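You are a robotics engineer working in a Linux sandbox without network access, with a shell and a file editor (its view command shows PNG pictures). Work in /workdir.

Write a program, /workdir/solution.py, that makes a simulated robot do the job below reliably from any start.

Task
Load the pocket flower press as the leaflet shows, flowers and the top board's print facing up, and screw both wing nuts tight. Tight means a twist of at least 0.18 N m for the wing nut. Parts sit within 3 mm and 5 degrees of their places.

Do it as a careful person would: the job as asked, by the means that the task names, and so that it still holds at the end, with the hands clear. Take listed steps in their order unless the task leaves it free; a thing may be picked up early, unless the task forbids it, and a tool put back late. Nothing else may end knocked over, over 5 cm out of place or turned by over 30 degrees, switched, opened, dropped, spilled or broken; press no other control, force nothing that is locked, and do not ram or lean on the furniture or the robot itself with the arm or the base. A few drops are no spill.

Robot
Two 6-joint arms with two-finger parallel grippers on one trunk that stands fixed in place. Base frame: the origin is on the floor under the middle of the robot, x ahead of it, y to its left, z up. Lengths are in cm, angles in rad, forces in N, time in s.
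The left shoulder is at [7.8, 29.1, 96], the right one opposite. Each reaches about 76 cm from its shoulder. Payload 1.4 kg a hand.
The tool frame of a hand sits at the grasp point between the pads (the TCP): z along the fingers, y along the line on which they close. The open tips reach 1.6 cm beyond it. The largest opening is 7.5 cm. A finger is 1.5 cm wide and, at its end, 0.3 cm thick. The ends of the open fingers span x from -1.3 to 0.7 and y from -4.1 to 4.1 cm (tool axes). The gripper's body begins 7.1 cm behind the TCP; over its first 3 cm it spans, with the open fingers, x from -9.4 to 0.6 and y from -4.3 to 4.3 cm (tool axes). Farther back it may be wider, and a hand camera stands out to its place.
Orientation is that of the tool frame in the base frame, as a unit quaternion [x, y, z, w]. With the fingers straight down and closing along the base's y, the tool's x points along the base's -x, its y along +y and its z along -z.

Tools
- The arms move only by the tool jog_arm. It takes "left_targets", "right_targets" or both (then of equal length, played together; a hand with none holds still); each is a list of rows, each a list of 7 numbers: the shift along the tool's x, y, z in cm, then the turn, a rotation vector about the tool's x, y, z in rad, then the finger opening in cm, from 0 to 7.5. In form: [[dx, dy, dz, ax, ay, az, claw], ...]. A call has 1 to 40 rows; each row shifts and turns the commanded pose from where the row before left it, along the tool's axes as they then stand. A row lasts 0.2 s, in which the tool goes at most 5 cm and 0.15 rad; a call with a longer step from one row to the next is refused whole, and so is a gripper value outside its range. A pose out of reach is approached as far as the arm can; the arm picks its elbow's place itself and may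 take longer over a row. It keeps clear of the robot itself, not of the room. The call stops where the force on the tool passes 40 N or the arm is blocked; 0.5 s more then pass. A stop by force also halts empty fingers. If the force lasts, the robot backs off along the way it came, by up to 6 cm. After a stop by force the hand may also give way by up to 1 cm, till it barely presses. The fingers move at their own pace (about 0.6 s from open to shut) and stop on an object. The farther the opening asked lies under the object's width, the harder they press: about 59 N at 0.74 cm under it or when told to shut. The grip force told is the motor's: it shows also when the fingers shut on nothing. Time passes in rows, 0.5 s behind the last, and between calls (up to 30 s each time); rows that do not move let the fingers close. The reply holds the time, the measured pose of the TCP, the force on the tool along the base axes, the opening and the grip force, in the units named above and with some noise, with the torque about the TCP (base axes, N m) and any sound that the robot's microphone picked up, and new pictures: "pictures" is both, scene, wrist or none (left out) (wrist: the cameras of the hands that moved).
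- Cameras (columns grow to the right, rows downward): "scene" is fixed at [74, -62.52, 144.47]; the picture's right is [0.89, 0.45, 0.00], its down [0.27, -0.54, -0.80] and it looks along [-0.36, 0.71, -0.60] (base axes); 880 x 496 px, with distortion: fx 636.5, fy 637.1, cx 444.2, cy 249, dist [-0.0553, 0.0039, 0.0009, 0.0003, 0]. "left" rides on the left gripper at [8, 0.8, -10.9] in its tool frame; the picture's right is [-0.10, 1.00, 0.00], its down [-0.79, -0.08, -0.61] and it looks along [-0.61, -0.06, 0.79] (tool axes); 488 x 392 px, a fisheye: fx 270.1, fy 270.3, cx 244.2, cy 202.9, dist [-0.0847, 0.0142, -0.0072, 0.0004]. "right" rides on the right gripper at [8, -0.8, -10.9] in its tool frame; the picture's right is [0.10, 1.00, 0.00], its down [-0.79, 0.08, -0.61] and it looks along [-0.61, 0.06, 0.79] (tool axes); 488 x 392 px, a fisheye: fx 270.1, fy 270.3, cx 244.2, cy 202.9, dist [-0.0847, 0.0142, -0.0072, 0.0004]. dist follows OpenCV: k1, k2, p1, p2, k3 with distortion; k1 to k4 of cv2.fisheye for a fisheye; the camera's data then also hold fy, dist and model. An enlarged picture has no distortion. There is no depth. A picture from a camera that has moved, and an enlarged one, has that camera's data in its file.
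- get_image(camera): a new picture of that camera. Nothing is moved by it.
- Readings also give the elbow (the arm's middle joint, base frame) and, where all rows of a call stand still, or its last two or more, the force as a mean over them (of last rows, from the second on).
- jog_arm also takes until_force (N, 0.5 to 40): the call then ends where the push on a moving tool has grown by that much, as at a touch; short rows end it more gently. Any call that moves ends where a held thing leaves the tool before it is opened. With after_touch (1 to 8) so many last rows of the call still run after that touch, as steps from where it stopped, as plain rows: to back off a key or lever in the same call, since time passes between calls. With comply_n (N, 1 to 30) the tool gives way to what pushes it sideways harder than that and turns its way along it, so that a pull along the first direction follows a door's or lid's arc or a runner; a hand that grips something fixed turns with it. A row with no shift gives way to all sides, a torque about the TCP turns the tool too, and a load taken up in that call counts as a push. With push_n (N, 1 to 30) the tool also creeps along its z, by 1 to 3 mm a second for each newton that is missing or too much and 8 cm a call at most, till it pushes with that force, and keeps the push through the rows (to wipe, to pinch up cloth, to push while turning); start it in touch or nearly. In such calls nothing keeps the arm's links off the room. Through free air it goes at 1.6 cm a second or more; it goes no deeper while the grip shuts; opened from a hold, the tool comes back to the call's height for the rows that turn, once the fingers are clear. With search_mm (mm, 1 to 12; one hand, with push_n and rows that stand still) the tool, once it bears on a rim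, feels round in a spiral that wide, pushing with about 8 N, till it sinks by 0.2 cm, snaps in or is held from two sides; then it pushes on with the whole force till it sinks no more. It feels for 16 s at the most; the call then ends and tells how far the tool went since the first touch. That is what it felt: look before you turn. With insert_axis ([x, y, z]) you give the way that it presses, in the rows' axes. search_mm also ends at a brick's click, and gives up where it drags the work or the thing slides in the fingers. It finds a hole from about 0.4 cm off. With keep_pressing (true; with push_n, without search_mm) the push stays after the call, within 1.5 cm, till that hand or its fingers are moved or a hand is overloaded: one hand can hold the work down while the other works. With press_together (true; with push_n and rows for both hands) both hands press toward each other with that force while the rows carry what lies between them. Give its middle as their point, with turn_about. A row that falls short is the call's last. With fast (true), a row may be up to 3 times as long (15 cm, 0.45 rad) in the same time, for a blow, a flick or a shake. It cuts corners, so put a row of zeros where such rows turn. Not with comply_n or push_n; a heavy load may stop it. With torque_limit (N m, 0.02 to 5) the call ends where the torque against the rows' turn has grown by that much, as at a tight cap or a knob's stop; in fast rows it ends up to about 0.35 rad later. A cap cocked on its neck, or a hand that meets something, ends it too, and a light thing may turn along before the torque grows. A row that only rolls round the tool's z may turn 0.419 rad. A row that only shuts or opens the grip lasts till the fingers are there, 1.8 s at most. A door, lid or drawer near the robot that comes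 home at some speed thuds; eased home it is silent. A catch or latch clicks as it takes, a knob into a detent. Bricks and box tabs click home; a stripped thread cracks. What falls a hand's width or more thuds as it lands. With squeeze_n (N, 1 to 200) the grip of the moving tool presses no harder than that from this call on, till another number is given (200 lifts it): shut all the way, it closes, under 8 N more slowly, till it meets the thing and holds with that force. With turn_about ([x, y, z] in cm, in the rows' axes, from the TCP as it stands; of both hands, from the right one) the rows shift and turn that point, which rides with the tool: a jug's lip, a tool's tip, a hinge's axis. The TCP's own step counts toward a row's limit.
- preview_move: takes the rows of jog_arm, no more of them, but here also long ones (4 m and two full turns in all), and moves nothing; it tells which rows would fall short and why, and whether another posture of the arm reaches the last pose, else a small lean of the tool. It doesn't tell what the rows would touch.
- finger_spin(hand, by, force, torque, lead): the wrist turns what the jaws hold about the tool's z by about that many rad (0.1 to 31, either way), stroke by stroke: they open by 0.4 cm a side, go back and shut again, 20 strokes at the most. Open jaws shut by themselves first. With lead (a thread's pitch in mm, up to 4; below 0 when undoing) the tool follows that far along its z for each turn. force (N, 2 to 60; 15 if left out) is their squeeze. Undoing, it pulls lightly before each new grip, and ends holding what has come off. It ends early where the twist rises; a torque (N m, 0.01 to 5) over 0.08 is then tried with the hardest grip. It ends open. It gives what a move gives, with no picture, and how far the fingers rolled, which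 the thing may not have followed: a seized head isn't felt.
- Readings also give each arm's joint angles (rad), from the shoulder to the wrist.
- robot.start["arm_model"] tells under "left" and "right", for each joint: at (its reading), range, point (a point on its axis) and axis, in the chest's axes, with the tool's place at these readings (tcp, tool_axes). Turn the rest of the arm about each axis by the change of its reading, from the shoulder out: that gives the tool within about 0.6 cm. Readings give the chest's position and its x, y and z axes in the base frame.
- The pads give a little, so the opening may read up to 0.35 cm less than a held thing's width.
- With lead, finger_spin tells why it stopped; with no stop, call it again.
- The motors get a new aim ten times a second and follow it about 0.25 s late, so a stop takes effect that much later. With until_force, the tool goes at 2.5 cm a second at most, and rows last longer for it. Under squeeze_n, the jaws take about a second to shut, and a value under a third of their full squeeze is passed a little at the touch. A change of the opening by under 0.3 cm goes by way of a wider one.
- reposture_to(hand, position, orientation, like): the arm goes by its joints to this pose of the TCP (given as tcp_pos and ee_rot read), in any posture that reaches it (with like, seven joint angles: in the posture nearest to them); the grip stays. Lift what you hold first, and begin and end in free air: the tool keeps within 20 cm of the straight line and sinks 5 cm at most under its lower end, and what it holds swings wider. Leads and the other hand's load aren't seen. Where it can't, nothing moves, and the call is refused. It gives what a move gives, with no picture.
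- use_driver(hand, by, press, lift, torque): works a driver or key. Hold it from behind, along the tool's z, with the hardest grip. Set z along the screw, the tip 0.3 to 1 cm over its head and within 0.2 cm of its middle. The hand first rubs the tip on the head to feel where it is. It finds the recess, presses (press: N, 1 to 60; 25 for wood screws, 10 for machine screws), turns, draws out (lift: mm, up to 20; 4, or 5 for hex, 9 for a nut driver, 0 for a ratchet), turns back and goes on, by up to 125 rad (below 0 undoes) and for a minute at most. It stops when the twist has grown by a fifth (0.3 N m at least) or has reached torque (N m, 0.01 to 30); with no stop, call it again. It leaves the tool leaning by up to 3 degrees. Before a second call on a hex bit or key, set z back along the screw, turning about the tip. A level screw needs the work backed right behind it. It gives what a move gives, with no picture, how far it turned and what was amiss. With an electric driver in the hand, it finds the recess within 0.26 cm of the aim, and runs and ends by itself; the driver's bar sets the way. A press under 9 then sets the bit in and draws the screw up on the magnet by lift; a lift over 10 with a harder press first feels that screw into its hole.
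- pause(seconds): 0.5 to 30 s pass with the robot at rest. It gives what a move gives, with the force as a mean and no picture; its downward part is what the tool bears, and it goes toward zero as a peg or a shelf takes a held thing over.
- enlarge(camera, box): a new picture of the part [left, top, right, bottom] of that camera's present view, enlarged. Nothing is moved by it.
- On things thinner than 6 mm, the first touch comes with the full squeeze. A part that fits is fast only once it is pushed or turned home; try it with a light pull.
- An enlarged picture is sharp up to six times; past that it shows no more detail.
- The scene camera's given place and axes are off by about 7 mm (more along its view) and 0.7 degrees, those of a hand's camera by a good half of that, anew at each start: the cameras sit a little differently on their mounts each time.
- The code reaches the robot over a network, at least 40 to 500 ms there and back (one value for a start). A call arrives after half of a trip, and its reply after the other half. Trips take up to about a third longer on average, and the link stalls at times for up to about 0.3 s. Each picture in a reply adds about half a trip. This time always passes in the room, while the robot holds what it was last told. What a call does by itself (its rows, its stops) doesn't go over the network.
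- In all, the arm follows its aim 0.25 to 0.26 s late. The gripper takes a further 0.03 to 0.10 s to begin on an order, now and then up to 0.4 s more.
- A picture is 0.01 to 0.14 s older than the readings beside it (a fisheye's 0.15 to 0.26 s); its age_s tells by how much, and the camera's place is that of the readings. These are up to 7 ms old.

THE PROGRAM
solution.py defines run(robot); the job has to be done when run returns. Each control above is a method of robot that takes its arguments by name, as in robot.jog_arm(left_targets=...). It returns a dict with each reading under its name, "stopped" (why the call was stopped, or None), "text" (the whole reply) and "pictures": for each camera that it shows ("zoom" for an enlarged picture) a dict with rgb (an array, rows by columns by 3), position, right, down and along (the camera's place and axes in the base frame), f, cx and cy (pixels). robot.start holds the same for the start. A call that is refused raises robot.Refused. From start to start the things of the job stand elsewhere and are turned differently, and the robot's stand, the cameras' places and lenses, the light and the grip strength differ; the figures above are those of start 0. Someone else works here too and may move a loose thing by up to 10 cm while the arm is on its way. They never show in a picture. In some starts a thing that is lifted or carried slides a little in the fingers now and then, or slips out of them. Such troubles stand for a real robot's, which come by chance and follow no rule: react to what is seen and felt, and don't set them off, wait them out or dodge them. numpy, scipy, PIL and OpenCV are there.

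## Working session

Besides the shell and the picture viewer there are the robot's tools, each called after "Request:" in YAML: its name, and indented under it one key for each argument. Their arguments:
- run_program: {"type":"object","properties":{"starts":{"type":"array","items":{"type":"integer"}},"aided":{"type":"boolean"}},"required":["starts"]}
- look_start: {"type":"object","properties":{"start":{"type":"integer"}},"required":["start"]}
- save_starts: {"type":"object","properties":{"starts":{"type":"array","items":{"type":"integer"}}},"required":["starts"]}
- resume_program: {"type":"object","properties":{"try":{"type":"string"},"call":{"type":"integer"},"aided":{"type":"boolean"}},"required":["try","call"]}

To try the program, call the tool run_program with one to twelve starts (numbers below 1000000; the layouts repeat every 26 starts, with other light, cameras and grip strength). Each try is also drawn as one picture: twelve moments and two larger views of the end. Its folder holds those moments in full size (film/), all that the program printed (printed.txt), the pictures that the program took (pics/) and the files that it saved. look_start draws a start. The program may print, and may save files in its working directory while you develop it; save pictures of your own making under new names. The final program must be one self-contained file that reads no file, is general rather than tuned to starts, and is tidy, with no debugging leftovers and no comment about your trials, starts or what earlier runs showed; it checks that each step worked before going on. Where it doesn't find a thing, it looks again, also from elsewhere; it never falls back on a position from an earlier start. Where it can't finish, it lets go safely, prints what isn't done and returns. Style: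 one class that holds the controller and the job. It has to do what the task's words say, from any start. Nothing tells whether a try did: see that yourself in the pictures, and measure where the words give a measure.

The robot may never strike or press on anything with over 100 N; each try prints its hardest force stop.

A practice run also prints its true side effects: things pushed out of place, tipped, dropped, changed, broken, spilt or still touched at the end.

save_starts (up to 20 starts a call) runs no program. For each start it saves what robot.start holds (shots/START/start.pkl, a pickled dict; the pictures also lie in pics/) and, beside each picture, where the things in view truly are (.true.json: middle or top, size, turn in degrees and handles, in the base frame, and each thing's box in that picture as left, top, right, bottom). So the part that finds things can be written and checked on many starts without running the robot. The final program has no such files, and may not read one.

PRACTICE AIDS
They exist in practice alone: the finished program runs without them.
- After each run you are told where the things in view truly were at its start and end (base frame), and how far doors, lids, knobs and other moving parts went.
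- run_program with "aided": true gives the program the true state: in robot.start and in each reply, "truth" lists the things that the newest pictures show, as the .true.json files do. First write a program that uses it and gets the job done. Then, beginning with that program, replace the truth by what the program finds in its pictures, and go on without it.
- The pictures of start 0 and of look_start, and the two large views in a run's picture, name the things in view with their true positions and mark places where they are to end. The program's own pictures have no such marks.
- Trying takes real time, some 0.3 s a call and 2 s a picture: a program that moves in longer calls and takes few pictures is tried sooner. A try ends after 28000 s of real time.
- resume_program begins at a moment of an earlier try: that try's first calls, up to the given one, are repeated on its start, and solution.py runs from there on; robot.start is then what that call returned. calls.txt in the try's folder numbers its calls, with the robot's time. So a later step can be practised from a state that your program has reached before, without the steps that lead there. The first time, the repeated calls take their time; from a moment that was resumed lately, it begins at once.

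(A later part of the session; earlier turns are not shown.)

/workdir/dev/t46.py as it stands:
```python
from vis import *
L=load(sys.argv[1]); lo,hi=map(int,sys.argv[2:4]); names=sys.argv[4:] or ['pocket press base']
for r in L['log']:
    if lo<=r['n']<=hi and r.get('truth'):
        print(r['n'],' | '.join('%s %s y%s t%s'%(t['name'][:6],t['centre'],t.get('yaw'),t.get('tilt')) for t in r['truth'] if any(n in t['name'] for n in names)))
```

Request:
run_program:
  starts: [26,30,33,34,45,32,27,28,36,49,51,43]
  aided: true

```text
start 26: the program ran to its end; ended at 1264 s after 561 calls; force stops 0; side effects: none; picture: runs/033_start26/film.png
truly, at the start (base frame, cm): pocket press base middle [43.3, 8.3, 78.9], turned -52.0 degrees; fern blotter middle [62.3, -2.9, 77.8], turned -16.0 degrees; vent card middle [46.7, 17.7, 77.8], turned -45.0 degrees; daisy blotter middle [31.7, 37.3, 77.8], turned -48.0 degrees; vent card middle [32.8, 0.4, 77.8], turned -57.0 degrees; top board middle [39.1, 42.6, 78.1], turned -37.0 degrees; thick washer middle [45.5, -10.2, 78.0], turned -30.0 degrees; thick washer middle [50.3, -13.0, 78.0], turned -30.0 degrees; wing nut middle [47.7, -6.4, 77.7], turned -30.0 degrees; wing nut middle [52.5, -9.2, 77.7], turned -30.0 degrees; waxed sheet middle [23.3, 27.6, 76.0], turned 135.0 degrees; drying rest middle [32.8, 0.4, 76.8], turned -57.0 degrees; drying rest middle [46.7, 17.7, 76.8], turned -45.0 degrees; drying rest middle [39.1, 42.6, 76.8], turned -37.0 degrees; paper cup middle [27.4, 52.9, 80.5], turned 135.0 degrees; peg board middle [49.0, -9.7, 77.0], turned -30.0 degrees
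truly, at the end (base frame, cm): pocket press base middle [43.1, 8.6, 78.9], turned -64.0 degrees; fern blotter middle [43.2, 8.6, 78.4], turned -64.0 degrees; vent card middle [43.2, 8.5, 78.8], turned -65.0 degrees; daisy blotter middle [43.2, 8.5, 79.2], turned -65.0 degrees; vent card middle [43.2, 8.5, 79.6], turned -65.0 degrees; top board middle [43.1, 8.7, 80.3], turned -63.0 degrees; thick washer middle [46.1, 2.8, 81.0], turned -61.0 degrees; thick washer middle [40.3, 14.7, 81.0], turned -14.0 degrees; wing nut middle [46.0, 2.7, 82.1], turned 86.0 degrees; wing nut middle [40.3, 14.6, 82.1], turned -1.0 degrees; drying rest middle [31.7, 37.3, 76.8], turned -48.0 degrees; drying rest middle [39.1, 42.6, 76.8], turned -37.0 degrees; paper cup middle [27.4, 52.9, 80.5], turned 135.0 degrees; waxed sheet middle [23.3, 27.6, 76.0], turned 135.0 degrees; petal card middle [40.7, 54.8, 76.1], turned 133.0 degrees; drying rest middle [46.7, 17.7, 76.8], turned -45.0 degrees
DONE  cpu 97 calls 561 clock 1264

start 30: the program ran to its end; ended at 1265 s after 560 calls; force stops 0; side effects: none; picture: runs/033_start30/film.png
truly, at the start (base frame, cm): pocket press base middle [40.5, 4.3, 78.9], turned -50.0 degrees; fern blotter middle [55.9, -8.5, 77.8], turned -29.0 degrees; vent card middle [46.7, 10.6, 77.8], turned -45.0 degrees; daisy blotter middle [32.4, 27.5, 77.8], turned -53.0 degrees; vent card middle [29.7, -1.6, 77.8], turned -69.0 degrees; top board middle [39.9, 35.5, 78.1], turned -47.0 degrees; thick washer middle [46.3, -18.5, 78.0], turned -56.0 degrees; thick washer middle [49.4, -23.2, 78.0], turned -56.0 degrees; wing nut middle [49.9, -16.1, 77.7], turned -56.0 degrees; wing nut middle [53.0, -20.7, 77.7],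 turned -56.0 degrees; waxed sheet middle [23.3, 20.5, 76.0], turned 135.0 degrees; drying rest middle [46.7, 10.6, 76.8], turned -45.0 degrees; drying rest middle [32.4, 27.5, 76.8], turned -53.0 degrees; drying rest middle [39.9, 35.5, 76.8], turned -47.0 degrees; drying rest middle [55.9, -8.5, 76.8], turned -29.0 degrees; peg board middle [49.6, -19.6, 77.0], turned -56.0 degrees
truly, at the end (base frame, cm): pocket press base middle [39.7, 4.0, 78.9], turned -62.0 degrees; fern blotter middle [39.7, 4.1, 78.4], turned -62.0 degrees; vent card middle [39.6, 4.1, 78.8], turned -62.0 degrees; daisy blotter middle [39.6, 4.0, 79.2], turned -62.0 degrees; vent card middle [39.7, 4.0, 79.6], turned -62.0 degrees; top board middle [39.6, 4.1, 80.3], turned -61.0 degrees; thick washer middle [42.8, -1.7, 81.0], turned -39.0 degrees; thick washer middle [36.5, 9.9, 81.0], turned -28.0 degrees; wing nut middle [36.5, 9.8, 82.1], turned -15.0 degrees; wing nut middle [42.8, -1.8, 82.1], turned 120.0 degrees; paper cup middle [27.4, 45.8, 80.5], turned 135.0 degrees; drying rest middle [39.9, 35.5, 76.8], turned -47.0 degrees; drying rest middle [32.4, 27.5, 76.8], turned -53.0 degrees; petal card middle [40.7, 47.7, 76.1], turned 133.0 degrees; waxed sheet middle [23.3, 20.5, 76.0], turned 135.0 degrees; rose petal middle [48.3, 52.3, 76.1], turned 135.0 degrees
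DONE see_part_at_bolt@383 cpu 92 calls 560 clock 1265

start 33: the program ran to its end; ended at 971 s after 417 calls; force stops 0; side effects: none; picture: runs/033_start33/film.png
truly, at the start (base frame, cm): pocket press base middle [46.2, 3.9, 78.9], turned -48.0 degrees; fern blotter middle [63.6, -4.9, 77.8], turned -49.0 degrees; vent card middle [47.0, 16.2, 77.8], turned -54.0 degrees; daisy blotter middle [34.1, 31.2, 77.8], turned -50.0 degrees; vent card middle [39.4, -4.3, 77.8], turned -49.0 degrees; top board middle [42.2, 39.7, 78.1], turned -42.0 degrees; thick washer middle [53.5, -15.5, 78.0], turned -61.0 degrees; thick washer middle [56.2, -20.5, 78.0], turned -61.0 degrees; wing nut middle [57.3, -13.4, 77.7], turned -61.0 degrees; wing nut middle [60.1, -18.3, 77.7], turned -61.0 degrees; waxed sheet middle [26.9, 24.0, 76.0], turned 135.0 degrees; drying rest middle [47.0, 16.2, 76.8], turned -54.0 degrees; drying rest middle [34.1, 31.2, 76.8], turned -50.0 degrees; drying rest middle [39.4, -4.3, 76.8], turned -49.0 degrees; drying rest middle [42.2, 39.7, 76.8], turned -42.0 degrees; paper cup middle [30.9, 49.4, 80.5], turned 135.0 degrees
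truly, at the end (base frame, cm): pocket press base middle [61.8, -10.2, 79.7], turned 78.0 degrees; fern blotter middle [61.9, -10.2, 79.2], turned 78.0 degrees; vent card middle [61.7, -10.1, 80.4], turned 78.0 degrees; daisy blotter middle [61.8, -10.1, 80.0], turned 78.0 degrees; vent card middle [61.8, -10.1, 79.6], turned 78.0 degrees; top board middle [61.4, -10.2, 81.1], turned 79.0 degrees; thick washer middle [62.7, -3.7, 81.7], turned 80.0 degrees; thick washer middle [59.8, -16.5, 81.7], turned 103.0 degrees; wing nut middle [62.4, -3.6, 82.8], turned -140.0 degrees; wing nut middle [59.5, -16.5, 83.2], turned -66.0 degrees; paper cup middle [30.9, 49.4, 80.5], turned 135.0 degrees; drying rest middle [34.1, 31.2, 76.8], turned -50.0 degrees; drying rest middle [42.2, 39.7, 76.8], turned -42.0 degrees; waxed sheet middle [26.9, 24.0, 76.0], turned 135.0 degrees; petal card middle [44.2, 51.2, 76.1], turned 133.0 degrees; drying rest middle [47.4, 16.8, 76.8], turned -47.0 degrees
UNFINISHED the second wing nut the press was lost from sight 408 see_part_at_bolt@390 see_part_at_bolt@395 cpu 48 calls 417 clock 970

start 34: the program ran to its end; ended at 1261 s after 575 calls; force stops 0; side effects: none; picture: runs/033_start34/film.png
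truly, at the start (base frame, cm): pocket press base middle [42.9, 7.7, 78.9], turned -50.0 degrees; fern blotter middle [63.9, -7.0, 77.8], turned -39.0 degrees; vent card middle [50.9, 17.0, 77.8], turned -47.0 degrees; daisy blotter middle [36.9, 29.7, 77.8], turned -46.0 degrees; vent card middle [38.0, -1.7, 77.8], turned -53.0 degrees; top board middle [43.0, 37.3, 78.1], turned -46.0 degrees; thick washer middle [50.2, -12.4, 78.0], turned -54.0 degrees; thick washer middle [53.5, -16.9, 78.0], turned -54.0 degrees; wing nut middle [53.7, -9.8, 77.7], turned -54.0 degrees; wing nut middle [57.0, -14.3, 77.7], turned -54.0 degrees; waxed sheet middle [26.9, 24.0, 76.0], turned 135.0 degrees; drying rest middle [38.0, -1.7, 76.8], turned -53.0 degrees; drying rest middle [36.9, 29.7, 76.8], turned -46.0 degrees; drying rest middle [50.9, 17.0, 76.8], turned -47.0 degrees; drying rest middle [43.0, 37.3, 76.8], turned -46.0 degrees; peg board middle [53.6, -13.4, 77.0], turned -54.0 degrees
truly, at the end (base frame, cm): pocket press base middle [42.1, 7.9, 78.9], turned -61.0 degrees; fern blotter middle [42.2, 7.8, 78.4], turned -61.0 degrees; vent card middle [42.1, 7.8, 78.8], turned -61.0 degrees; daisy blotter middle [42.1, 7.8, 79.2], turned -61.0 degrees; vent card middle [42.1, 7.8, 79.6], turned -61.0 degrees; top board middle [42.1, 8.0, 80.3], turned -60.0 degrees; thick washer middle [38.9, 13.8, 81.0], turned -27.0 degrees; thick washer middle [45.3, 2.2, 81.0], turned -42.0 degrees; wing nut middle [45.3, 2.1, 82.1], turned 90.0 degrees; wing nut middle [38.9, 13.7, 82.1], turned -1.0 degrees; paper cup middle [30.9, 49.4, 80.5], turned 135.0 degrees; drying rest middle [36.9, 29.7, 76.8], turned -46.0 degrees; drying rest middle [43.0, 37.3, 76.8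], turned -46.0 degrees; waxed sheet middle [26.9, 24.0, 76.0], turned 135.0 degrees; petal card middle [44.2, 51.2, 76.1], turned 133.0 degrees; drying rest middle [50.9, 17.0, 76.8], turned -47.0 degrees
DONE  cpu 61 calls 575 clock 1261

start 45: the program ran to its end; ended at 374 s after 195 calls; force stops 0; side effects: none; picture: runs/033_start45/film.png
truly, at the start (base frame, cm): pocket press base middle [44.4, 6.8, 78.9], turned -34.0 degrees; fern blotter middle [68.8, -0.8, 77.8], turned -71.0 degrees; vent card middle [52.2, 14.9, 77.8], turned -45.0 degrees; daisy blotter middle [36.3, 33.0, 77.8], turned -50.0 degrees; vent card middle [31.2, 1.5, 77.8], turned -36.0 degrees; top board middle [44.6, 37.2, 78.1], turned -45.0 degrees; thick washer middle [48.1, -13.7, 78.0], turned -11.0 degrees; thick washer middle [53.6, -14.8, 78.0], turned -11.0 degrees; wing nut middle [49.0, -9.4, 77.7], turned -11.0 degrees; wing nut middle [53.7, -11.3, 77.7], turned -179.0 degrees; paper cup middle [30.9, 49.4, 80.5], turned 135.0 degrees; drying rest middle [31.2, 1.5, 76.8], turned -36.0 degrees; drying rest middle [36.3, 33.0, 76.8], turned -50.0 degrees; peg board middle [51.3, -12.1, 77.0], turned -11.0 degrees; petal card middle [44.2, 51.2, 76.1], turned 133.0 degrees; drying rest middle [44.6, 37.2, 76.8], turned -45.0 degrees
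truly, at the end (base frame, cm): pocket press base middle [42.7, 7.9, 78.9], turned -34.0 degrees; fern blotter middle [44.1, 7.1, 80.6], turned -34.0 degrees; vent card middle [44.0, 6.9, 81.0], turned -34.0 degrees; daisy blotter middle [43.9, 7.0, 81.4], turned -34.0 degrees; vent card middle [31.2, 1.5, 77.8], turned -36.0 degrees; top board middle [44.6, 37.2, 78.1], turned -45.0 degrees; thick washer middle [48.1, -13.7, 78.0], turned -11.0 degrees; thick washer middle [53.6, -14.8, 78.0], turned -11.0 degrees; wing nut middle [49.0, -9.4, 77.7], turned -11.0 degrees; wing nut middle [53.7, -11.3, 77.7], turned -179.0 degrees; paper cup middle [30.9, 49.4, 80.5], turned 135.0 degrees; drying rest middle [36.3, 33.0, 76.8], turned -50.0 degrees; drying rest middle [44.6, 37.2, 76.8], turned -45.0 degrees; waxed sheet middle [26.9, 24.0, 76.0], turned 135.0 degrees; petal card middle [44.2, 51.2, 76.1], turned 133.0 degrees; rose petal middle [51.8, 55.8, 76.1], turned 135.0 degrees
UNFINISHED laying the daisy the press was lost from sight 183 see_card@53 layer_is_on@142 cpu 48 calls 195 clock 374

start 32: the program ran to its end; ended at 1599 s after 677 calls; force stops 0; side effects: none; picture: runs/033_start32/film.png
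truly, at the start (base frame, cm): pocket press base middle [46.9, 19.2, 78.9], turned -42.0 degrees; fern blotter middle [65.9, 10.7, 77.8], turned -41.0 degrees; vent card middle [53.7, 24.7, 77.8], turned -45.0 degrees; daisy blotter middle [40.2, 42.0, 77.8], turned -48.0 degrees; vent card middle [40.3, 13.7, 77.8], turned -47.0 degrees; top board middle [44.8, 50.3, 78.1], turned -50.0 degrees; thick washer middle [49.4, 1.3, 78.0], turned -38.0 degrees; thick washer middle [53.8, -2.2, 78.0], turned -38.0 degrees; wing nut middle [52.2, 4.8, 77.7], turned -38.0 degrees; wing nut middle [56.6, 1.3, 77.7], turned -38.0 degrees; waxed sheet middle [30.4, 34.6, 76.0], turned 135.0 degrees; drying rest middle [40.3, 13.7, 76.8], turned -47.0 degrees; drying rest middle [40.2, 42.0, 76.8], turned -48.0 degrees; drying rest middle [53.7, 24.7, 76.8], turned -45.0 degrees; drying rest middle [44.8, 50.3, 76.8], turned -50.0 degrees; paper cup middle [34.5, 60.0, 80.5], turned 135.0 degrees
truly, at the end (base frame, cm): pocket press base middle [46.3, 18.1, 78.9], turned -51.0 degrees; fern blotter middle [46.4, 18.1, 78.4], turned -51.0 degrees; vent card middle [46.4, 18.0, 79.6], turned -52.0 degrees; daisy blotter middle [46.4, 18.0, 79.2], turned -52.0 degrees; vent card middle [46.3, 18.0, 78.8], turned -52.0 degrees; top board middle [46.2, 18.2, 80.3], turned -51.0 degrees; thick washer middle [42.2, 23.3, 81.0], turned -26.0 degrees; thick washer middle [50.5, 13.0, 81.0], turned -37.0 degrees; wing nut middle [50.4, 12.9, 82.1], turned 96.0 degrees; wing nut middle [42.2, 23.2, 82.1], turned -6.0 degrees; waxed sheet middle [30.4, 34.6, 76.0], turned 135.0 degrees; drying rest middle [40.2, 42.0, 76.8], turned -48.0 degrees; drying rest middle [44.8, 50.3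, 76.8], turned -50.0 degrees; paper cup middle [34.5, 60.0, 80.5], turned 135.0 degrees; drying rest middle [39.4, 12.4, 76.8], turned -36.0 degrees; drying rest middle [53.7, 24.7, 76.8], turned -45.0 degrees
DONE sight_nut@518 cpu 69 calls 677 clock 1599

start 27: the program ran to its end; ended at 1291 s after 579 calls; force stops 0; side effects: none; picture: runs/033_start27/film.png
truly, at the start (base frame, cm): pocket press base middle [40.7, 2.8, 78.9], turned -37.0 degrees; fern blotter middle [69.6, -7.4, 77.8], turned -51.0 degrees; vent card middle [49.8, 11.2, 77.8], turned -46.0 degrees; daisy blotter middle [35.1, 23.2, 77.8], turned -50.0 degrees; vent card middle [36.6, -11.2, 77.8], turned -38.0 degrees; top board middle [42.4, 30.8, 78.1], turned -38.0 degrees; thick washer middle [50.5, -23.6, 78.0], turned -24.0 degrees; thick washer middle [55.6, -25.9, 78.0], turned -24.0 degrees; wing nut middle [52.3, -19.6, 77.7], turned -24.0 degrees; wing nut middle [57.4, -21.9, 77.7], turned -24.0 degrees; waxed sheet middle [26.9, 17.0, 76.0], turned 135.0 degrees; drying rest middle [35.1, 23.2, 76.8], turned -50.0 degrees; peg board middle [54.0, -22.8, 77.0], turned -24.0 degrees; drying rest middle [49.8, 11.2, 76.8], turned -46.0 degrees; drying rest middle [42.4, 30.8, 76.8], turned -38.0 degrees; paper cup middle [30.9, 42.3, 80.5], turned 135.0 degrees
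truly, at the end (base frame, cm): pocket press base middle [40.4, 2.3, 78.9], turned -46.0 degrees; fern blotter middle [40.4, 2.2, 78.4], turned -47.0 degrees; vent card middle [40.4, 2.2, 78.8], turned -46.0 degrees; daisy blotter middle [40.5, 2.3, 79.2], turned -46.0 degrees; vent card middle [40.4, 2.3, 79.6], turned -47.0 degrees; top board middle [40.3, 2.4, 80.3], turned -46.0 degrees; thick washer middle [45.0, -2.4, 81.0], turned -3.0 degrees; thick washer middle [35.8, 7.2, 81.0], turned 21.0 degrees; wing nut middle [45.0, -2.5, 82.1], turned 129.0 degrees; wing nut middle [35.9, 7.1, 82.1], turned -11.0 degrees; paper cup middle [30.9, 42.3, 80.5], turned 135.0 degrees; drying rest middle [42.4, 30.8, 76.8], turned -38.0 degrees; drying rest middle [35.1, 23.2, 76.8], turned -50.0 degrees; petal card middle [44.2, 44.2, 76.1], turned 133.0 degrees; waxed sheet middle [26.9, 17.0, 76.0], turned 135.0 degrees; grass seed head middle [49.1, 52.6, 76.1], turned 135.0 degrees
DONE see_part_at_bolt@405 cpu 72 calls 579 clock 1291

start 28: the program ran to its end; ended at 653 s after 277 calls; force stops 0; side effects: none; picture: runs/033_start28/film.png
truly, at the start (base frame, cm): pocket press base middle [43.1, 6.4, 78.9], turned -46.0 degrees; fern blotter middle [60.9, -2.6, 77.8], turned -42.0 degrees; vent card middle [49.5, 12.4, 77.8], turned -48.0 degrees; daisy blotter middle [35.5, 31.0, 77.8], turned -34.0 degrees; vent card middle [32.2, 2.6, 77.8], turned -46.0 degrees; top board middle [43.9, 37.9, 78.1], turned -49.0 degrees; thick washer middle [51.3, -12.6, 78.0], turned -58.0 degrees; thick washer middle [54.3, -17.3, 78.0], turned -58.0 degrees; wing nut middle [55.1, -10.2, 77.7], turned -58.0 degrees; wing nut middle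 [58.1, -15.0, 77.7], turned -58.0 degrees; waxed sheet middle [26.9, 24.0, 76.0], turned 135.0 degrees; drying rest middle [32.2, 2.6, 76.8], turned -46.0 degrees; drying rest middle [35.5, 31.0, 76.8], turned -34.0 degrees; drying rest middle [49.5, 12.4, 76.8], turned -48.0 degrees; drying rest middle [43.9, 37.9, 76.8], turned -49.0 degrees; paper cup middle [30.9, 49.4, 80.5], turned 135.0 degrees
truly, at the end (base frame, cm): pocket press base middle [57.4, -18.1, 79.6], turned 57.0 degrees; fern blotter middle [57.4, -17.9, 79.1], turned 57.0 degrees; vent card middle [57.5, -18.0, 79.5], turned 57.0 degrees; daisy blotter middle [57.6, -18.1, 79.8], turned 57.0 degrees; vent card middle [57.6, -18.1, 80.3], turned 57.0 degrees; top board middle [57.7, -18.2, 80.9], turned 57.0 degrees; thick washer middle [54.3, -23.9, 81.6], turned 77.0 degrees; thick washer middle [61.4, -12.8, 81.6], turned 66.0 degrees; wing nut middle [55.1, -10.3, 77.7], turned -15.0 degrees; wing nut middle [61.6, -12.9, 83.2], turned -51.0 degrees; paper cup middle [30.9, 49.4, 80.5], turned 135.0 degrees; drying rest middle [35.5, 31.0, 76.8], turned -34.0 degrees; drying rest middle [43.9, 37.9, 76.8], turned -49.0 degrees; waxed sheet middle [26.9, 24.0, 76.0], turned 135.0 degrees; petal card middle [44.2, 51.2, 76.1], turned 133.0 degrees; rose petal middle [51.8, 55.8, 76.1], turned 135.0 degrees
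UNFINISHED the first wing nut the press was lost from sight 268 see_part_at_bolt@252 cpu 44 calls 277 clock 653

start 36: the program ran to its end; ended at 1120 s after 509 calls; force stops 0; side effects: none; picture: runs/033_start36/film.png
truly, at the start (base frame, cm): pocket press base middle [42.7, 7.5, 78.9], turned -46.0 degrees; fern blotter middle [60.0, -4.2, 77.8], turned -42.0 degrees; vent card middle [51.0, 12.6, 77.8], turned -50.0 degrees; daisy blotter middle [34.2, 32.0, 77.8], turned -51.0 degrees; vent card middle [31.8, 4.9, 77.8], turned -47.0 degrees; top board middle [41.6, 40.2, 78.1], turned -47.0 degrees; thick washer middle [50.4, -13.3, 78.0], turned -57.0 degrees; thick washer middle [53.4, -18.0, 78.0], turned -57.0 degrees; wing nut middle [54.1, -10.9, 77.7], turned -57.0 degrees; wing nut middle [57.1, -15.6, 77.7], turned -57.0 degrees; drying rest middle [31.8, 4.9, 76.8], turned -47.0 degrees; waxed sheet middle [26.9, 24.0, 76.0], turned 135.0 degrees; drying rest middle [51.0, 12.6, 76.8], turned -50.0 degrees; drying rest middle [34.2, 32.0, 76.8], turned -51.0 degrees; drying rest middle [41.6, 40.2, 76.8], turned -47.0 degrees; drying rest middle [60.0, -4.2, 76.8], turned -42.0 degrees
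truly, at the end (base frame, cm): pocket press base middle [42.1, 7.4, 78.9], turned -56.0 degrees; fern blotter middle [42.2, 7.4, 78.4], turned -56.0 degrees; vent card middle [42.1, 7.4, 79.6], turned -56.0 degrees; daisy blotter middle [42.2, 7.4, 79.2], turned -56.0 degrees; vent card middle [42.1, 7.4, 78.8], turned -56.0 degrees; top board middle [42.1, 7.4, 80.3], turned -55.0 degrees; thick washer middle [38.4, 13.0, 81.0], turned -34.0 degrees; thick washer middle [45.8, 2.1, 81.0], turned -41.0 degrees; wing nut middle [45.8, 2.0, 82.1], turned 142.0 degrees; wing nut middle [38.4, 12.9, 82.1], turned -21.0 degrees; paper cup middle [30.9, 49.4, 80.5], turned 135.0 degrees; drying rest middle [34.2, 32.0, 76.8], turned -51.0 degrees; drying rest middle [41.6, 40.2, 76.8], turned -47.0 degrees; waxed sheet middle [26.9, 24.0, 76.0], turned 135.0 degrees; petal card middle [44.2, 51.2, 76.1], turned 133.0 degrees; rose petal middle [51.8, 55.8, 76.1], turned 135.0 degrees
DONE see_part_at_bolt@323 cpu 63 calls 509 clock 1120

start 49: the program ran to its end; ended at 1348 s after 608 calls; force stops 0; side effects: none; picture: runs/033_start49/film.png
truly, at the start (base frame, cm): pocket press base middle [48.6, 3.3, 78.9], turned -39.0 degrees; fern blotter middle [67.1, -13.5, 77.8], turned -43.0 degrees; vent card middle [52.3, 12.6, 77.8], turned -43.0 degrees; daisy blotter middle [39.1, 29.2, 77.8], turned -53.0 degrees; vent card middle [40.6, -4.1, 77.8], turned -45.0 degrees; top board middle [46.1, 35.0, 78.1], turned -41.0 degrees; thick washer middle [50.4, -16.8, 78.0], turned -29.0 degrees; thick washer middle [55.3, -19.5, 78.0], turned -29.0 degrees; wing nut middle [52.6, -13.0, 77.7], turned -29.0 degrees; wing nut middle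 [57.5, -15.7, 77.7], turned -29.0 degrees; paper cup middle [34.5, 45.8, 80.5], turned 135.0 degrees; drying rest middle [39.1, 29.2, 76.8], turned -53.0 degrees; peg board middle [54.0, -16.2, 77.0], turned -29.0 degrees; petal card middle [47.8, 47.7, 76.1], turned 133.0 degrees; drying rest middle [46.1, 35.0, 76.8], turned -41.0 degrees; ruled pad middle [6.8, 53.3, 76.2], turned 138.0 degrees
truly, at the end (base frame, cm): pocket press base middle [48.2, 2.8, 78.9], turned -50.0 degrees; fern blotter middle [48.2, 2.8, 78.4], turned -50.0 degrees; vent card middle [48.3, 2.8, 78.8], turned -50.0 degrees; daisy blotter middle [48.3, 2.7, 79.2], turned -50.0 degrees; vent card middle [48.3, 2.7, 79.6], turned -51.0 degrees; top board middle [48.1, 2.8, 80.3], turned -49.0 degrees; thick washer middle [44.0, 7.9, 81.0], turned -8.0 degrees; thick washer middle [52.4, -2.3, 81.0], turned -17.0 degrees; wing nut middle [52.4, -2.3, 82.1], turned 90.0 degrees; wing nut middle [44.0, 7.8, 82.1], turned -3.0 degrees; paper cup middle [34.5, 45.8, 80.5], turned 135.0 degrees; drying rest middle [39.1, 29.2, 76.8], turned -53.0 degrees; drying rest middle [46.1, 35.0, 76.8], turned -41.0 degrees; waxed sheet middle [30.4, 20.5, 76.0], turned 135.0 degrees; petal card middle [47.8, 47.7, 76.1], turned 133.0 degrees; ruled pad middle [6.8, 53.3, 76.2], turned 138.0 degrees
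DONE  cpu 58 calls 608 clock 1348

start 51: the program ran to its end; ended at 927 s after 417 calls; force stops 0; side effects: none; picture: runs/033_start51/film.png
truly, at the start (base frame, cm): pocket press base middle [45.6, 6.0, 78.9], turned -46.0 degrees; fern blotter middle [60.2, -4.7, 77.8], turned -45.0 degrees; vent card middle [50.5, 13.1, 77.8], turned -47.0 degrees; daisy blotter middle [35.6, 32.3, 77.8], turned -48.0 degrees; vent card middle [38.2, -1.2, 77.8], turned -30.0 degrees; top board middle [41.0, 39.7, 78.1], turned -49.0 degrees; thick washer middle [48.7, -15.2, 78.0], turned -24.0 degrees; thick washer middle [53.9, -17.5, 78.0], turned -24.0 degrees; wing nut middle [50.5, -11.2, 77.7], turned -24.0 degrees; wing nut middle [55.6, -13.4, 77.7], turned -24.0 degrees; drying rest middle [38.2, -1.2, 76.8], turned -30.0 degrees; waxed sheet middle [26.9, 24.0, 76.0], turned 135.0 degrees; drying rest middle [50.5, 13.1, 76.8], turned -47.0 degrees; drying rest middle [35.6, 32.3, 76.8], turned -48.0 degrees; drying rest middle [41.0, 39.7, 76.8], turned -49.0 degrees; drying rest middle [60.2, -4.7, 76.8], turned -45.0 degrees
truly, at the end (base frame, cm): pocket press base middle [52.0, -2.1, 79.3], turned 97.0 degrees; fern blotter middle [51.9, -2.1, 78.8], turned 97.0 degrees; vent card middle [52.1, -2.0, 79.2], turned 97.0 degrees; daisy blotter middle [52.0, -2.0, 79.6], turned 97.0 degrees; vent card middle [52.1, -2.0, 80.0], turned 97.0 degrees; top board middle [52.1, -2.0, 80.7], turned 98.0 degrees; thick washer middle [52.9, -8.5, 81.7], turned 145.0 degrees; thick washer middle [51.2, 4.5, 81.1], turned 143.0 degrees; wing nut middle [52.9, -8.5, 83.3], turned -20.0 degrees; wing nut middle [51.3, 4.6, 82.2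], turned -136.0 degrees; paper cup middle [30.9, 49.4, 80.5], turned 135.0 degrees; drying rest middle [35.6, 32.3, 76.8], turned -48.0 degrees; drying rest middle [41.0, 39.7, 76.8], turned -49.0 degrees; waxed sheet middle [25.5, 24.6, 76.0], turned 131.0 degrees; petal card middle [44.2, 51.2, 76.1], turned 133.0 degrees; grass seed head middle [49.1, 59.6, 76.1], turned 135.0 degrees
UNFINISHED the second wing nut the press was lost from sight 409 calibrate@38 see_part_at_bolt@369 see_part_at_bolt@388 see_part_at_bolt@393 cpu 58 calls 417 clock 927

start 43: the program ran to its end; ended at 1421 s after 618 calls; force stops 0; side effects: none; picture: runs/033_start43/film.png
truly, at the start (base frame, cm): pocket press base middle [43.4, 6.1, 78.9], turned -44.0 degrees; fern blotter middle [66.7, -4.3, 77.8], turned -80.0 degrees; vent card middle [53.8, 12.4, 77.8], turned -70.0 degrees; daisy blotter middle [37.2, 29.9, 77.8], turned -39.0 degrees; vent card middle [30.1, 4.7, 77.8], turned -59.0 degrees; top board middle [42.7, 38.4, 78.1], turned -38.0 degrees; thick washer middle [51.5, -15.7, 78.0], turned -63.0 degrees; thick washer middle [54.1, -20.7, 78.0], turned -63.0 degrees; wing nut middle [55.4, -13.7, 77.7], turned -63.0 degrees; wing nut middle [58.0, -18.7, 77.7], turned -63.0 degrees; drying rest middle [30.1, 4.7, 76.8], turned -59.0 degrees; waxed sheet middle [26.9, 24.0, 76.0], turned 135.0 degrees; drying rest middle [37.2, 29.9, 76.8], turned -39.0 degrees; drying rest middle [53.8, 12.4, 76.8], turned -70.0 degrees; drying rest middle [42.7, 38.4, 76.8], turned -38.0 degrees; paper cup middle [30.9, 49.4, 80.5], turned 135.0 degrees
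truly, at the end (base frame, cm): pocket press base middle [42.2, 5.6, 78.9], turned -60.0 degrees; fern blotter middle [42.3, 5.6, 78.4], turned -60.0 degrees; vent card middle [42.2, 5.5, 78.8], turned -60.0 degrees; daisy blotter middle [42.2, 5.5, 79.2], turned -60.0 degrees; vent card middle [42.2, 5.5, 79.6], turned -60.0 degrees; top board middle [42.2, 5.6, 80.3], turned -59.0 degrees; thick washer middle [38.8, 11.3, 81.0], turned -42.0 degrees; thick washer middle [45.5, -0.1, 81.0], turned -45.0 degrees; wing nut middle [38.9, 11.3, 82.1], turned -4.0 degrees; wing nut middle [45.5, -0.1, 82.1], turned 61.0 degrees; paper cup middle [30.9, 49.4, 80.5], turned 135.0 degrees; drying rest middle [37.2, 29.9, 76.8], turned -39.0 degrees; drying rest middle [42.7, 38.4, 76.8], turned -38.0 degrees; waxed sheet middle [26.9, 24.0, 76.0], turned 135.0 degrees; petal card middle [44.2, 51.2, 76.1], turned 133.0 degrees; rose petal middle [51.8, 55.8, 76.1], turned 135.0 degrees
DONE take_card@54 cpu 71 calls 618 clock 1421
```

```bash
cd /workdir; for s in 28 33 51 30 27 36; do echo "== $s"; grep -n -B3 -A4 "see_part_at_bolt.*None" runs/033_start$s/log.txt | cut -d- -f2- | cut -c1-150 | head -22; done; cd dev; python fits.py 033_start28 4 0.5 240-260; cp a.png b.png; python fits.py 033_start33 4 0.5 376-396
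```

```text
== 28
236 sight_part<235 right nut -> (58.12 -15.00 77.26 | 1.0 -0.2 122.9) q 0.81 
238 take_part<230 right nut -> True q 0.87 0.81 3.26 p23
240 see_part_at_bolt<239 right 1 -> [47.75  1.61 81.66] q 0.81 0.86 [-3.7 -0.3 11.0]
> None q 0.81 0.14 False
   >> 272 jog_arm ['stops so far: 1', 'stopped in row 4 (right hand): the arm was blocked; the commanded pose is now the measured one']
   >> 273 jog_arm ['stops so far: 1']
273 put_back<268 right -> None q 
   >> 274 jog_arm ['stops so far: 1']
== 33
378 sight_part<377 right nut -> (59.30 -17.43 77.60 | 1.8 -0.6 119.2) q 0.81 
380 take_part<371 right nut -> True q 0.88 0.81 3.26 p24
382 see_part_at_bolt<381 right -1 -> [40.69  8.67 81.74] q 0.82 0.88 [-4.4 1.2 14.4]
1 -> None q 0.80 0.46 False
393 locate_press<391 right -> rec q 0.47 0.32 0.28 (45.02 10.98 78.20 | 0.0 -0.0 -29.8)
1 -> None q 0.81 0.28 False
   >> 412 jog_arm ['stops so far: 1', 'stopped in row 4 (right hand): the arm was blocked (hand on something outside); the commanded pose is now the m
   >> 413 jog_arm ['stops so far: 1']
413 put_back<408 right -> None q 
   >> 414 jog_arm ['stops so far: 1']
== 51
361 sight_part<360 right nut -> (51.06 -10.29 77.44 | 0.6 -0.1 157.0) q 0.90 
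365 sight_part<364 right nut -> (51.09 -10.30 77.50 | 0.6 -0.4 157.2) q 0.79 
367 take_part<359 right nut -> True q 0.90 0.79 3.26 p26
1 -> None q 0.84 0.35 False
372 locate_press<370 right -> rec q 0.65 (45.40 6.37 78.20 | 0.0 -0.0 -49.2)
374 see_part_at_bolt<373 right -1 -> [41.17 11.38 81.91] q 0.83 0.87 [-5.0 0.5 9.4]
382 see_part_at_bolt<381 right -1 -> [40.99 11.48 81.94] q 0.83 0.87 [4.7 -0.2 9.7]
1 -> None q 0.83 0.44 False
391 locate_press<389 right -> rec q 0.46 0.31 0.30 (43.16 9.95 78.20 | 0.0 -0.0 -29.2)
1 -> None q 0.87 0.18 False
   >> 412 jog_arm ['stops so far: 1', 'stopped in row 4 (right hand): the arm was blocked; the commanded pose is now the measured one']
   >> 413 jog_arm ['stops so far: 1']
413 put_back<409 right -> None q 
   >> 414 jog_arm ['stops so far: 1']
== 30
376 sight_part<375 right nut -> (48.81 -16.33 77.34 | 1.0 0.1 122.9) q 0.89 
379 sight_part<378 right nut -> (48.78 -16.42 77.41 | 0.9 -0.2 123.0) q 0.83 
381 take_part<374 right nut -> True q 0.89 0.83 3.26 p17
1 -> None q 0.83 0.36 False
386 locate_press<384 right -> rec q 0.62 (38.90 3.92 78.20 | 0.0 -0.0 -55.1)
388 see_part_at_bolt<387 right -1 -> [35.22  9.44 82.04] q 0.84 0.82 [-0.1 1.3 9.8]
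395 see_part_at_bolt<394 right -1 -> [35.05  9.24 82.39] q 0.80 0.74 [-0.6 -0.6 -1.1]
396 thread_part<381 right -1 -> True q 0.82 0.80 0.74 
== 27
396 sight_part<395 right nut -> (56.64 -24.45 77.21 | 0.7 -0.3 154.1) q 0.91 
401 sight_part<400 right nut -> (56.61 -24.40 77.25 | 0.9 -0.2 154.2) q 0.83 
403 take_part<394 right nut -> True q 0.91 0.83 3.26 p17
1 -> None q 0.83 0.43 False
408 locate_press<406 right -> rec q 0.65 (41.19 0.80 78.20 | 0.0 -0.0 -44.0)
410 see_part_at_bolt<409 right -1 -> [36.35  5.26 81.91] q 0.85 0.87 [2.3 1.6 12.6]
418 see_part_at_bolt<417 right -1 -> [35.93  5.09 82.29] q 0.82 0.85 [0.4 0.2 -1.2]
419 thread_part<403 right -1 -> True q 0.87 0.82 0.85 
== 36
316 sight_part<315 right nut -> (56.69 -16.18 77.26 | 0.8 0.1 123.2) q 0.88 
319 sight_part<318 right nut -> (56.63 -16.10 77.35 | 1.1 0.2 123.0) q 0.78 
321 take_part<314 right nut -> True q 0.88 0.78 3.26 p24
1 -> None q 0.86 0.37 False
326 locate_press<324 right -> rec q 0.56 (42.67 6.67 78.20 | 0.0 -0.0 -52.3)
328 see_part_at_bolt<327 right -1 -> [38.44 11.99 81.98] q 0.87 0.84 [-0.5 -0.9 9.8]
340 see_part_at_bolt<339 right -1 -> [38.46 11.84 82.26] q 0.80 0.81 [-0.0 -0.4 -1.5]
341 thread_part<321 right -1 -> True q 0.84 0.80 0.81 
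```

View /workdir/dev/b.png

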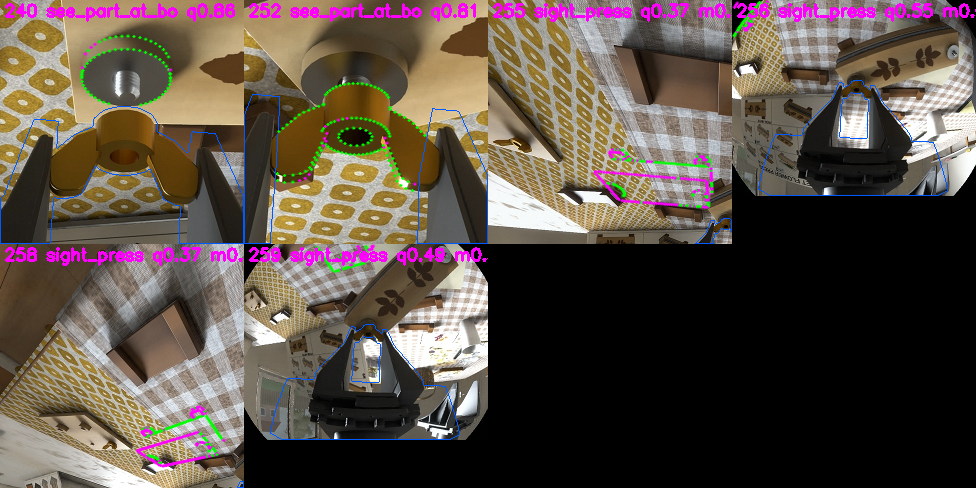

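View /workdir/dev/a.png

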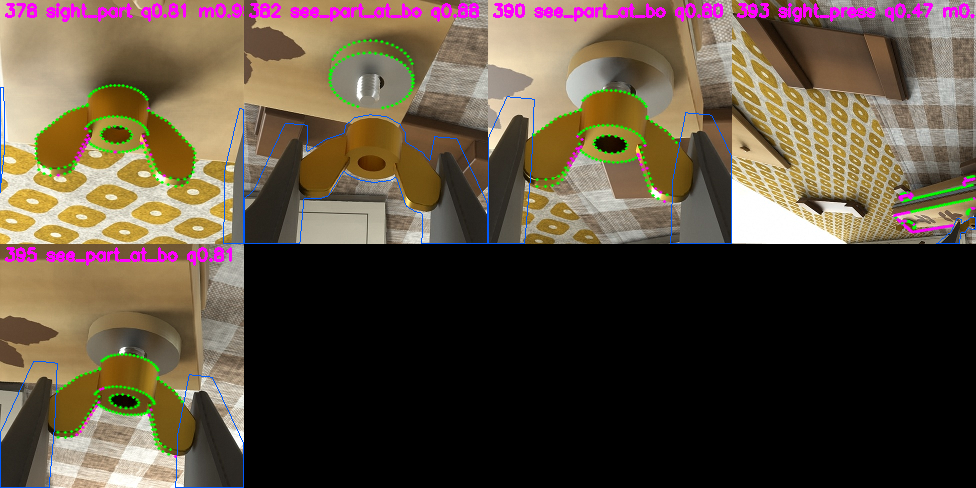

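```bash
cd /workdir; awk '$1>=44 && $1<=183' runs/033_start45/log.txt | cut -c1-170 | head -40; cd dev; python t46.py 033_start45 50 100 "press base" fern | awk 'NR%2==0' | cut -c1-120; python fits.py 033_start45 4 0.5 50-100
```

```text
52 take_card<39 left fern -> True q 0.85 5.15
53 see_card<52 left -> None q 0.46 0.36 (-4.39 -0.07 5.62 | -0.2 -45.7 -179.9)
60 put_back<53 left -> None q 
64 sight_card<63 left fern -> ((69.93 -2.31 78.37 | 0.2 -0.2 -45.0) True) q 0.53 0.56 0.87 
66 sight_card<65 left fern -> ((70.04 -2.14 78.21 | 0.0 -0.1 -44.9) True) q 0.88 
76 take_card<62 left fern -> True q 0.56 0.87 0.88 5.15
77 see_card<76 left -> rec q 0.78 (-5.57 -0.05 5.88 | -0.1 -41.5 -179.4)
79 see_card<78 left -> rec q 0.69 (-5.61 -0.06 5.94 | -0.0 -41.5 -179.5)
82 locate_press<80 left -> rec q 0.72 (43.71 6.72 78.20 | 0.0 -0.0 -33.8)
84 see_card<83 left -> rec q 0.71 (-5.60 -0.05 5.92 | 0.0 -41.5 -179.4)
90 see_card<89 left -> rec q 0.74 (-5.55 -0.05 5.87 | 0.0 -41.6 -179.4)
90 lower_card<84 left -> True q 0.74 ['[-2.5 1.1 -13.8]', '[-2.5 0.9 -14.1]']
91 thread_card<77 left -> True q 0.71 0.71 0.74 
94 layer_is_on<93 left fern -> True q 0.75 0.87 0.85 fern
94 CP s2 t194 wall434
96 sight_card<95 left vent -> ((51.47 15.02 77.88 | 0.3 0.3 -44.9) True) q 0.80 
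100 take_card<94 left vent -> True q 0.80 5.15
101 see_card<100 left -> rec q 0.78 (-2.36 -0.01 1.12 | -0.1 -9.5 -179.8)
103 see_card<102 left -> rec q 0.77 (-2.38 -0.02 1.17 | -0.7 -9.4 -179.7)
113 see_card<112 left -> rec q 0.69 (-2.38 -0.01 1.17 | -0.6 -9.3 -179.8)
113 lower_card<103 left -> True q 0.69 ['[-1.9 0.8 -13.3]', '[-1.9 0.2 -13.9]']
114 thread_card<101 left -> True q 0.77 0.78 0.69 
117 layer_is_on<116 left vent -> True q 0.69 0.80 0.77 plain
117 CP s3 t233 wall507
119 search<117 daisy -> None q 
121 sight_card<120 left daisy -> ((35.28 33.31 77.90 | 0.2 1.0 -50.1) True) q 0.84 
125 take_card<117 left daisy -> True q 0.84 5.18
126 see_card<125 left -> rec q 0.85 (-2.77 -0.01 1.16 | -1.1 -10.0 -179.9)
128 see_card<127 left -> rec q 0.87 (-2.77 -0.01 1.16 | -1.1 -10.1 -179.9)
138 see_card<137 left -> rec q 0.78 (-2.77 -0.01 1.19 | -1.2 -10.8 -179.9)
138 lower_card<128 left -> True q 0.78 ['[-1.3 0.6 -12.8]', '[-1.3 0.1 -14.7]']
139 thread_card<126 left -> True q 0.87 0.68 0.78 
142 layer_is_on<141 left daisy -> False q 0.70 0.74 0.79 daisy
144 sight_card<143 left daisy -> ((43.22 6.85 79.48 | 0.0 0.5 -34.0) True) q 0.80 
148 take_card<142 left daisy -> True q 0.80 5.18
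149 see_card<148 left -> rec q 0.89 (-2.56 -0.01 1.24 | -0.3 -9.0 -179.8)
151 see_card<150 left -> rec q 0.86 (-2.56 -0.02 1.23 | -0.3 -9.1 -179.8)
161 see_card<160 left -> rec q 0.46 0.79 (-2.48 -0.02 0.58 | -1.1 7.0 -179.9)
161 lower_card<151 left -> False q 0.46 0.79 ['[1.6 -0.4 -23.7]', '[-3.3 -0.9 11.8]']
164 see_card<163 left -> rec q 0.82 (-2.47 -0.02 0.56 | -1.0 7.9 -179.9)
51 pocket [44.4, 6.8, 78.9] y-34.0 t0 | fern b [70.4, -2.2, 78.0] y-45.0 t1
53 pocket [44.4, 6.8, 78.9] y-34.0 t0 | fern b [70.1, -1.9, 83.3] y-45.0 t1
55 pocket [44.4, 6.8, 78.9] y-34.0 t0 | fern b [70.6, -2.3, 79.8] y-46.0 t0
57 pocket [44.4, 6.8, 78.9] y-34.0 t0 | fern b [70.5, -2.2, 79.2] y-45.0 t1
59 pocket [44.4, 6.8, 78.9] y-34.0 t0 | fern b [70.4, -2.2, 79.1] y-45.0 t1
61 pocket [44.4, 6.8, 78.9] y-34.0 t0 | fern b [70.4, -2.1, 77.8] y-45.0 t0
63 pocket [44.4, 6.8, 78.9] y-34.0 t0 | fern b [70.4, -2.1, 77.8] y-45.0 t0
65 pocket [44.4, 6.8, 78.9] y-34.0 t0 | fern b [70.4, -2.1, 77.8] y-45.0 t0
67 pocket [44.4, 6.8, 78.9] y-34.0 t0 | fern b [70.4, -2.1, 77.8] y-45.0 t0
69 pocket [44.4, 6.8, 78.9] y-34.0 t0 | fern b [70.4, -2.1, 77.8] y-45.0 t0
71 pocket [44.4, 6.8, 78.9] y-34.0 t0 | fern b [70.4, -2.1, 77.8] y-45.0 t0
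73 pocket [44.4, 6.8, 78.9] y-34.0 t0 | fern b [70.4, -2.1, 77.8] y-45.0 t0
75 pocket [44.4, 6.8, 78.9] y-34.0 t0 | fern b [70.7, -2.3, 77.9] y-46.0 t1
77 pocket [44.4, 6.8, 78.9] y-34.0 t0 | fern b [70.5, -2.2, 84.5] y-46.0 t1
79 pocket [44.4, 6.8, 78.9] y-34.0 t0 | fern b [45.0, 7.4, 82.9] y-33.0 t0
81 pocket [44.4, 6.8, 78.9] y-34.0 t0 | fern b [46.6, -6.8, 83.3] y-31.0 t32
83 pocket [44.4, 6.8, 78.9] y-34.0 t0 | fern b [44.1, 6.7, 83.0] y-35.0 t0
85 pocket [44.4, 6.8, 78.9] y-34.0 t0 | fern b [44.3, 7.0, 82.2] y-33.0 t1
87 pocket [44.4, 6.8, 78.9] y-34.0 t0 | fern b [44.5, 6.8, 82.4] y-34.0 t0
89 pocket [44.4, 6.8, 78.9] y-34.0 t0 | fern b [44.3, 6.9, 80.5] y-34.0 t0
91 pocket [44.4, 6.8, 78.9] y-34.0 t0 | fern b [44.5, 6.9, 78.8] y-34.0 t0
93 pocket [44.4, 6.8, 78.9] y-34.0 t0 | fern b [44.5, 6.9, 78.4] y-34.0 t0
95 pocket [44.4, 6.8, 78.9] y-34.0 t0 | fern b [44.5, 6.9, 78.4] y-34.0 t0
97 pocket [44.4, 6.8, 78.9] y-34.0 t0 | fern b [44.5, 6.9, 78.4] y-34.0 t0
99 pocket [44.4, 6.8, 78.9] y-34.0 t0 | fern b [44.5, 6.9, 78.4] y-34.0 t0
```

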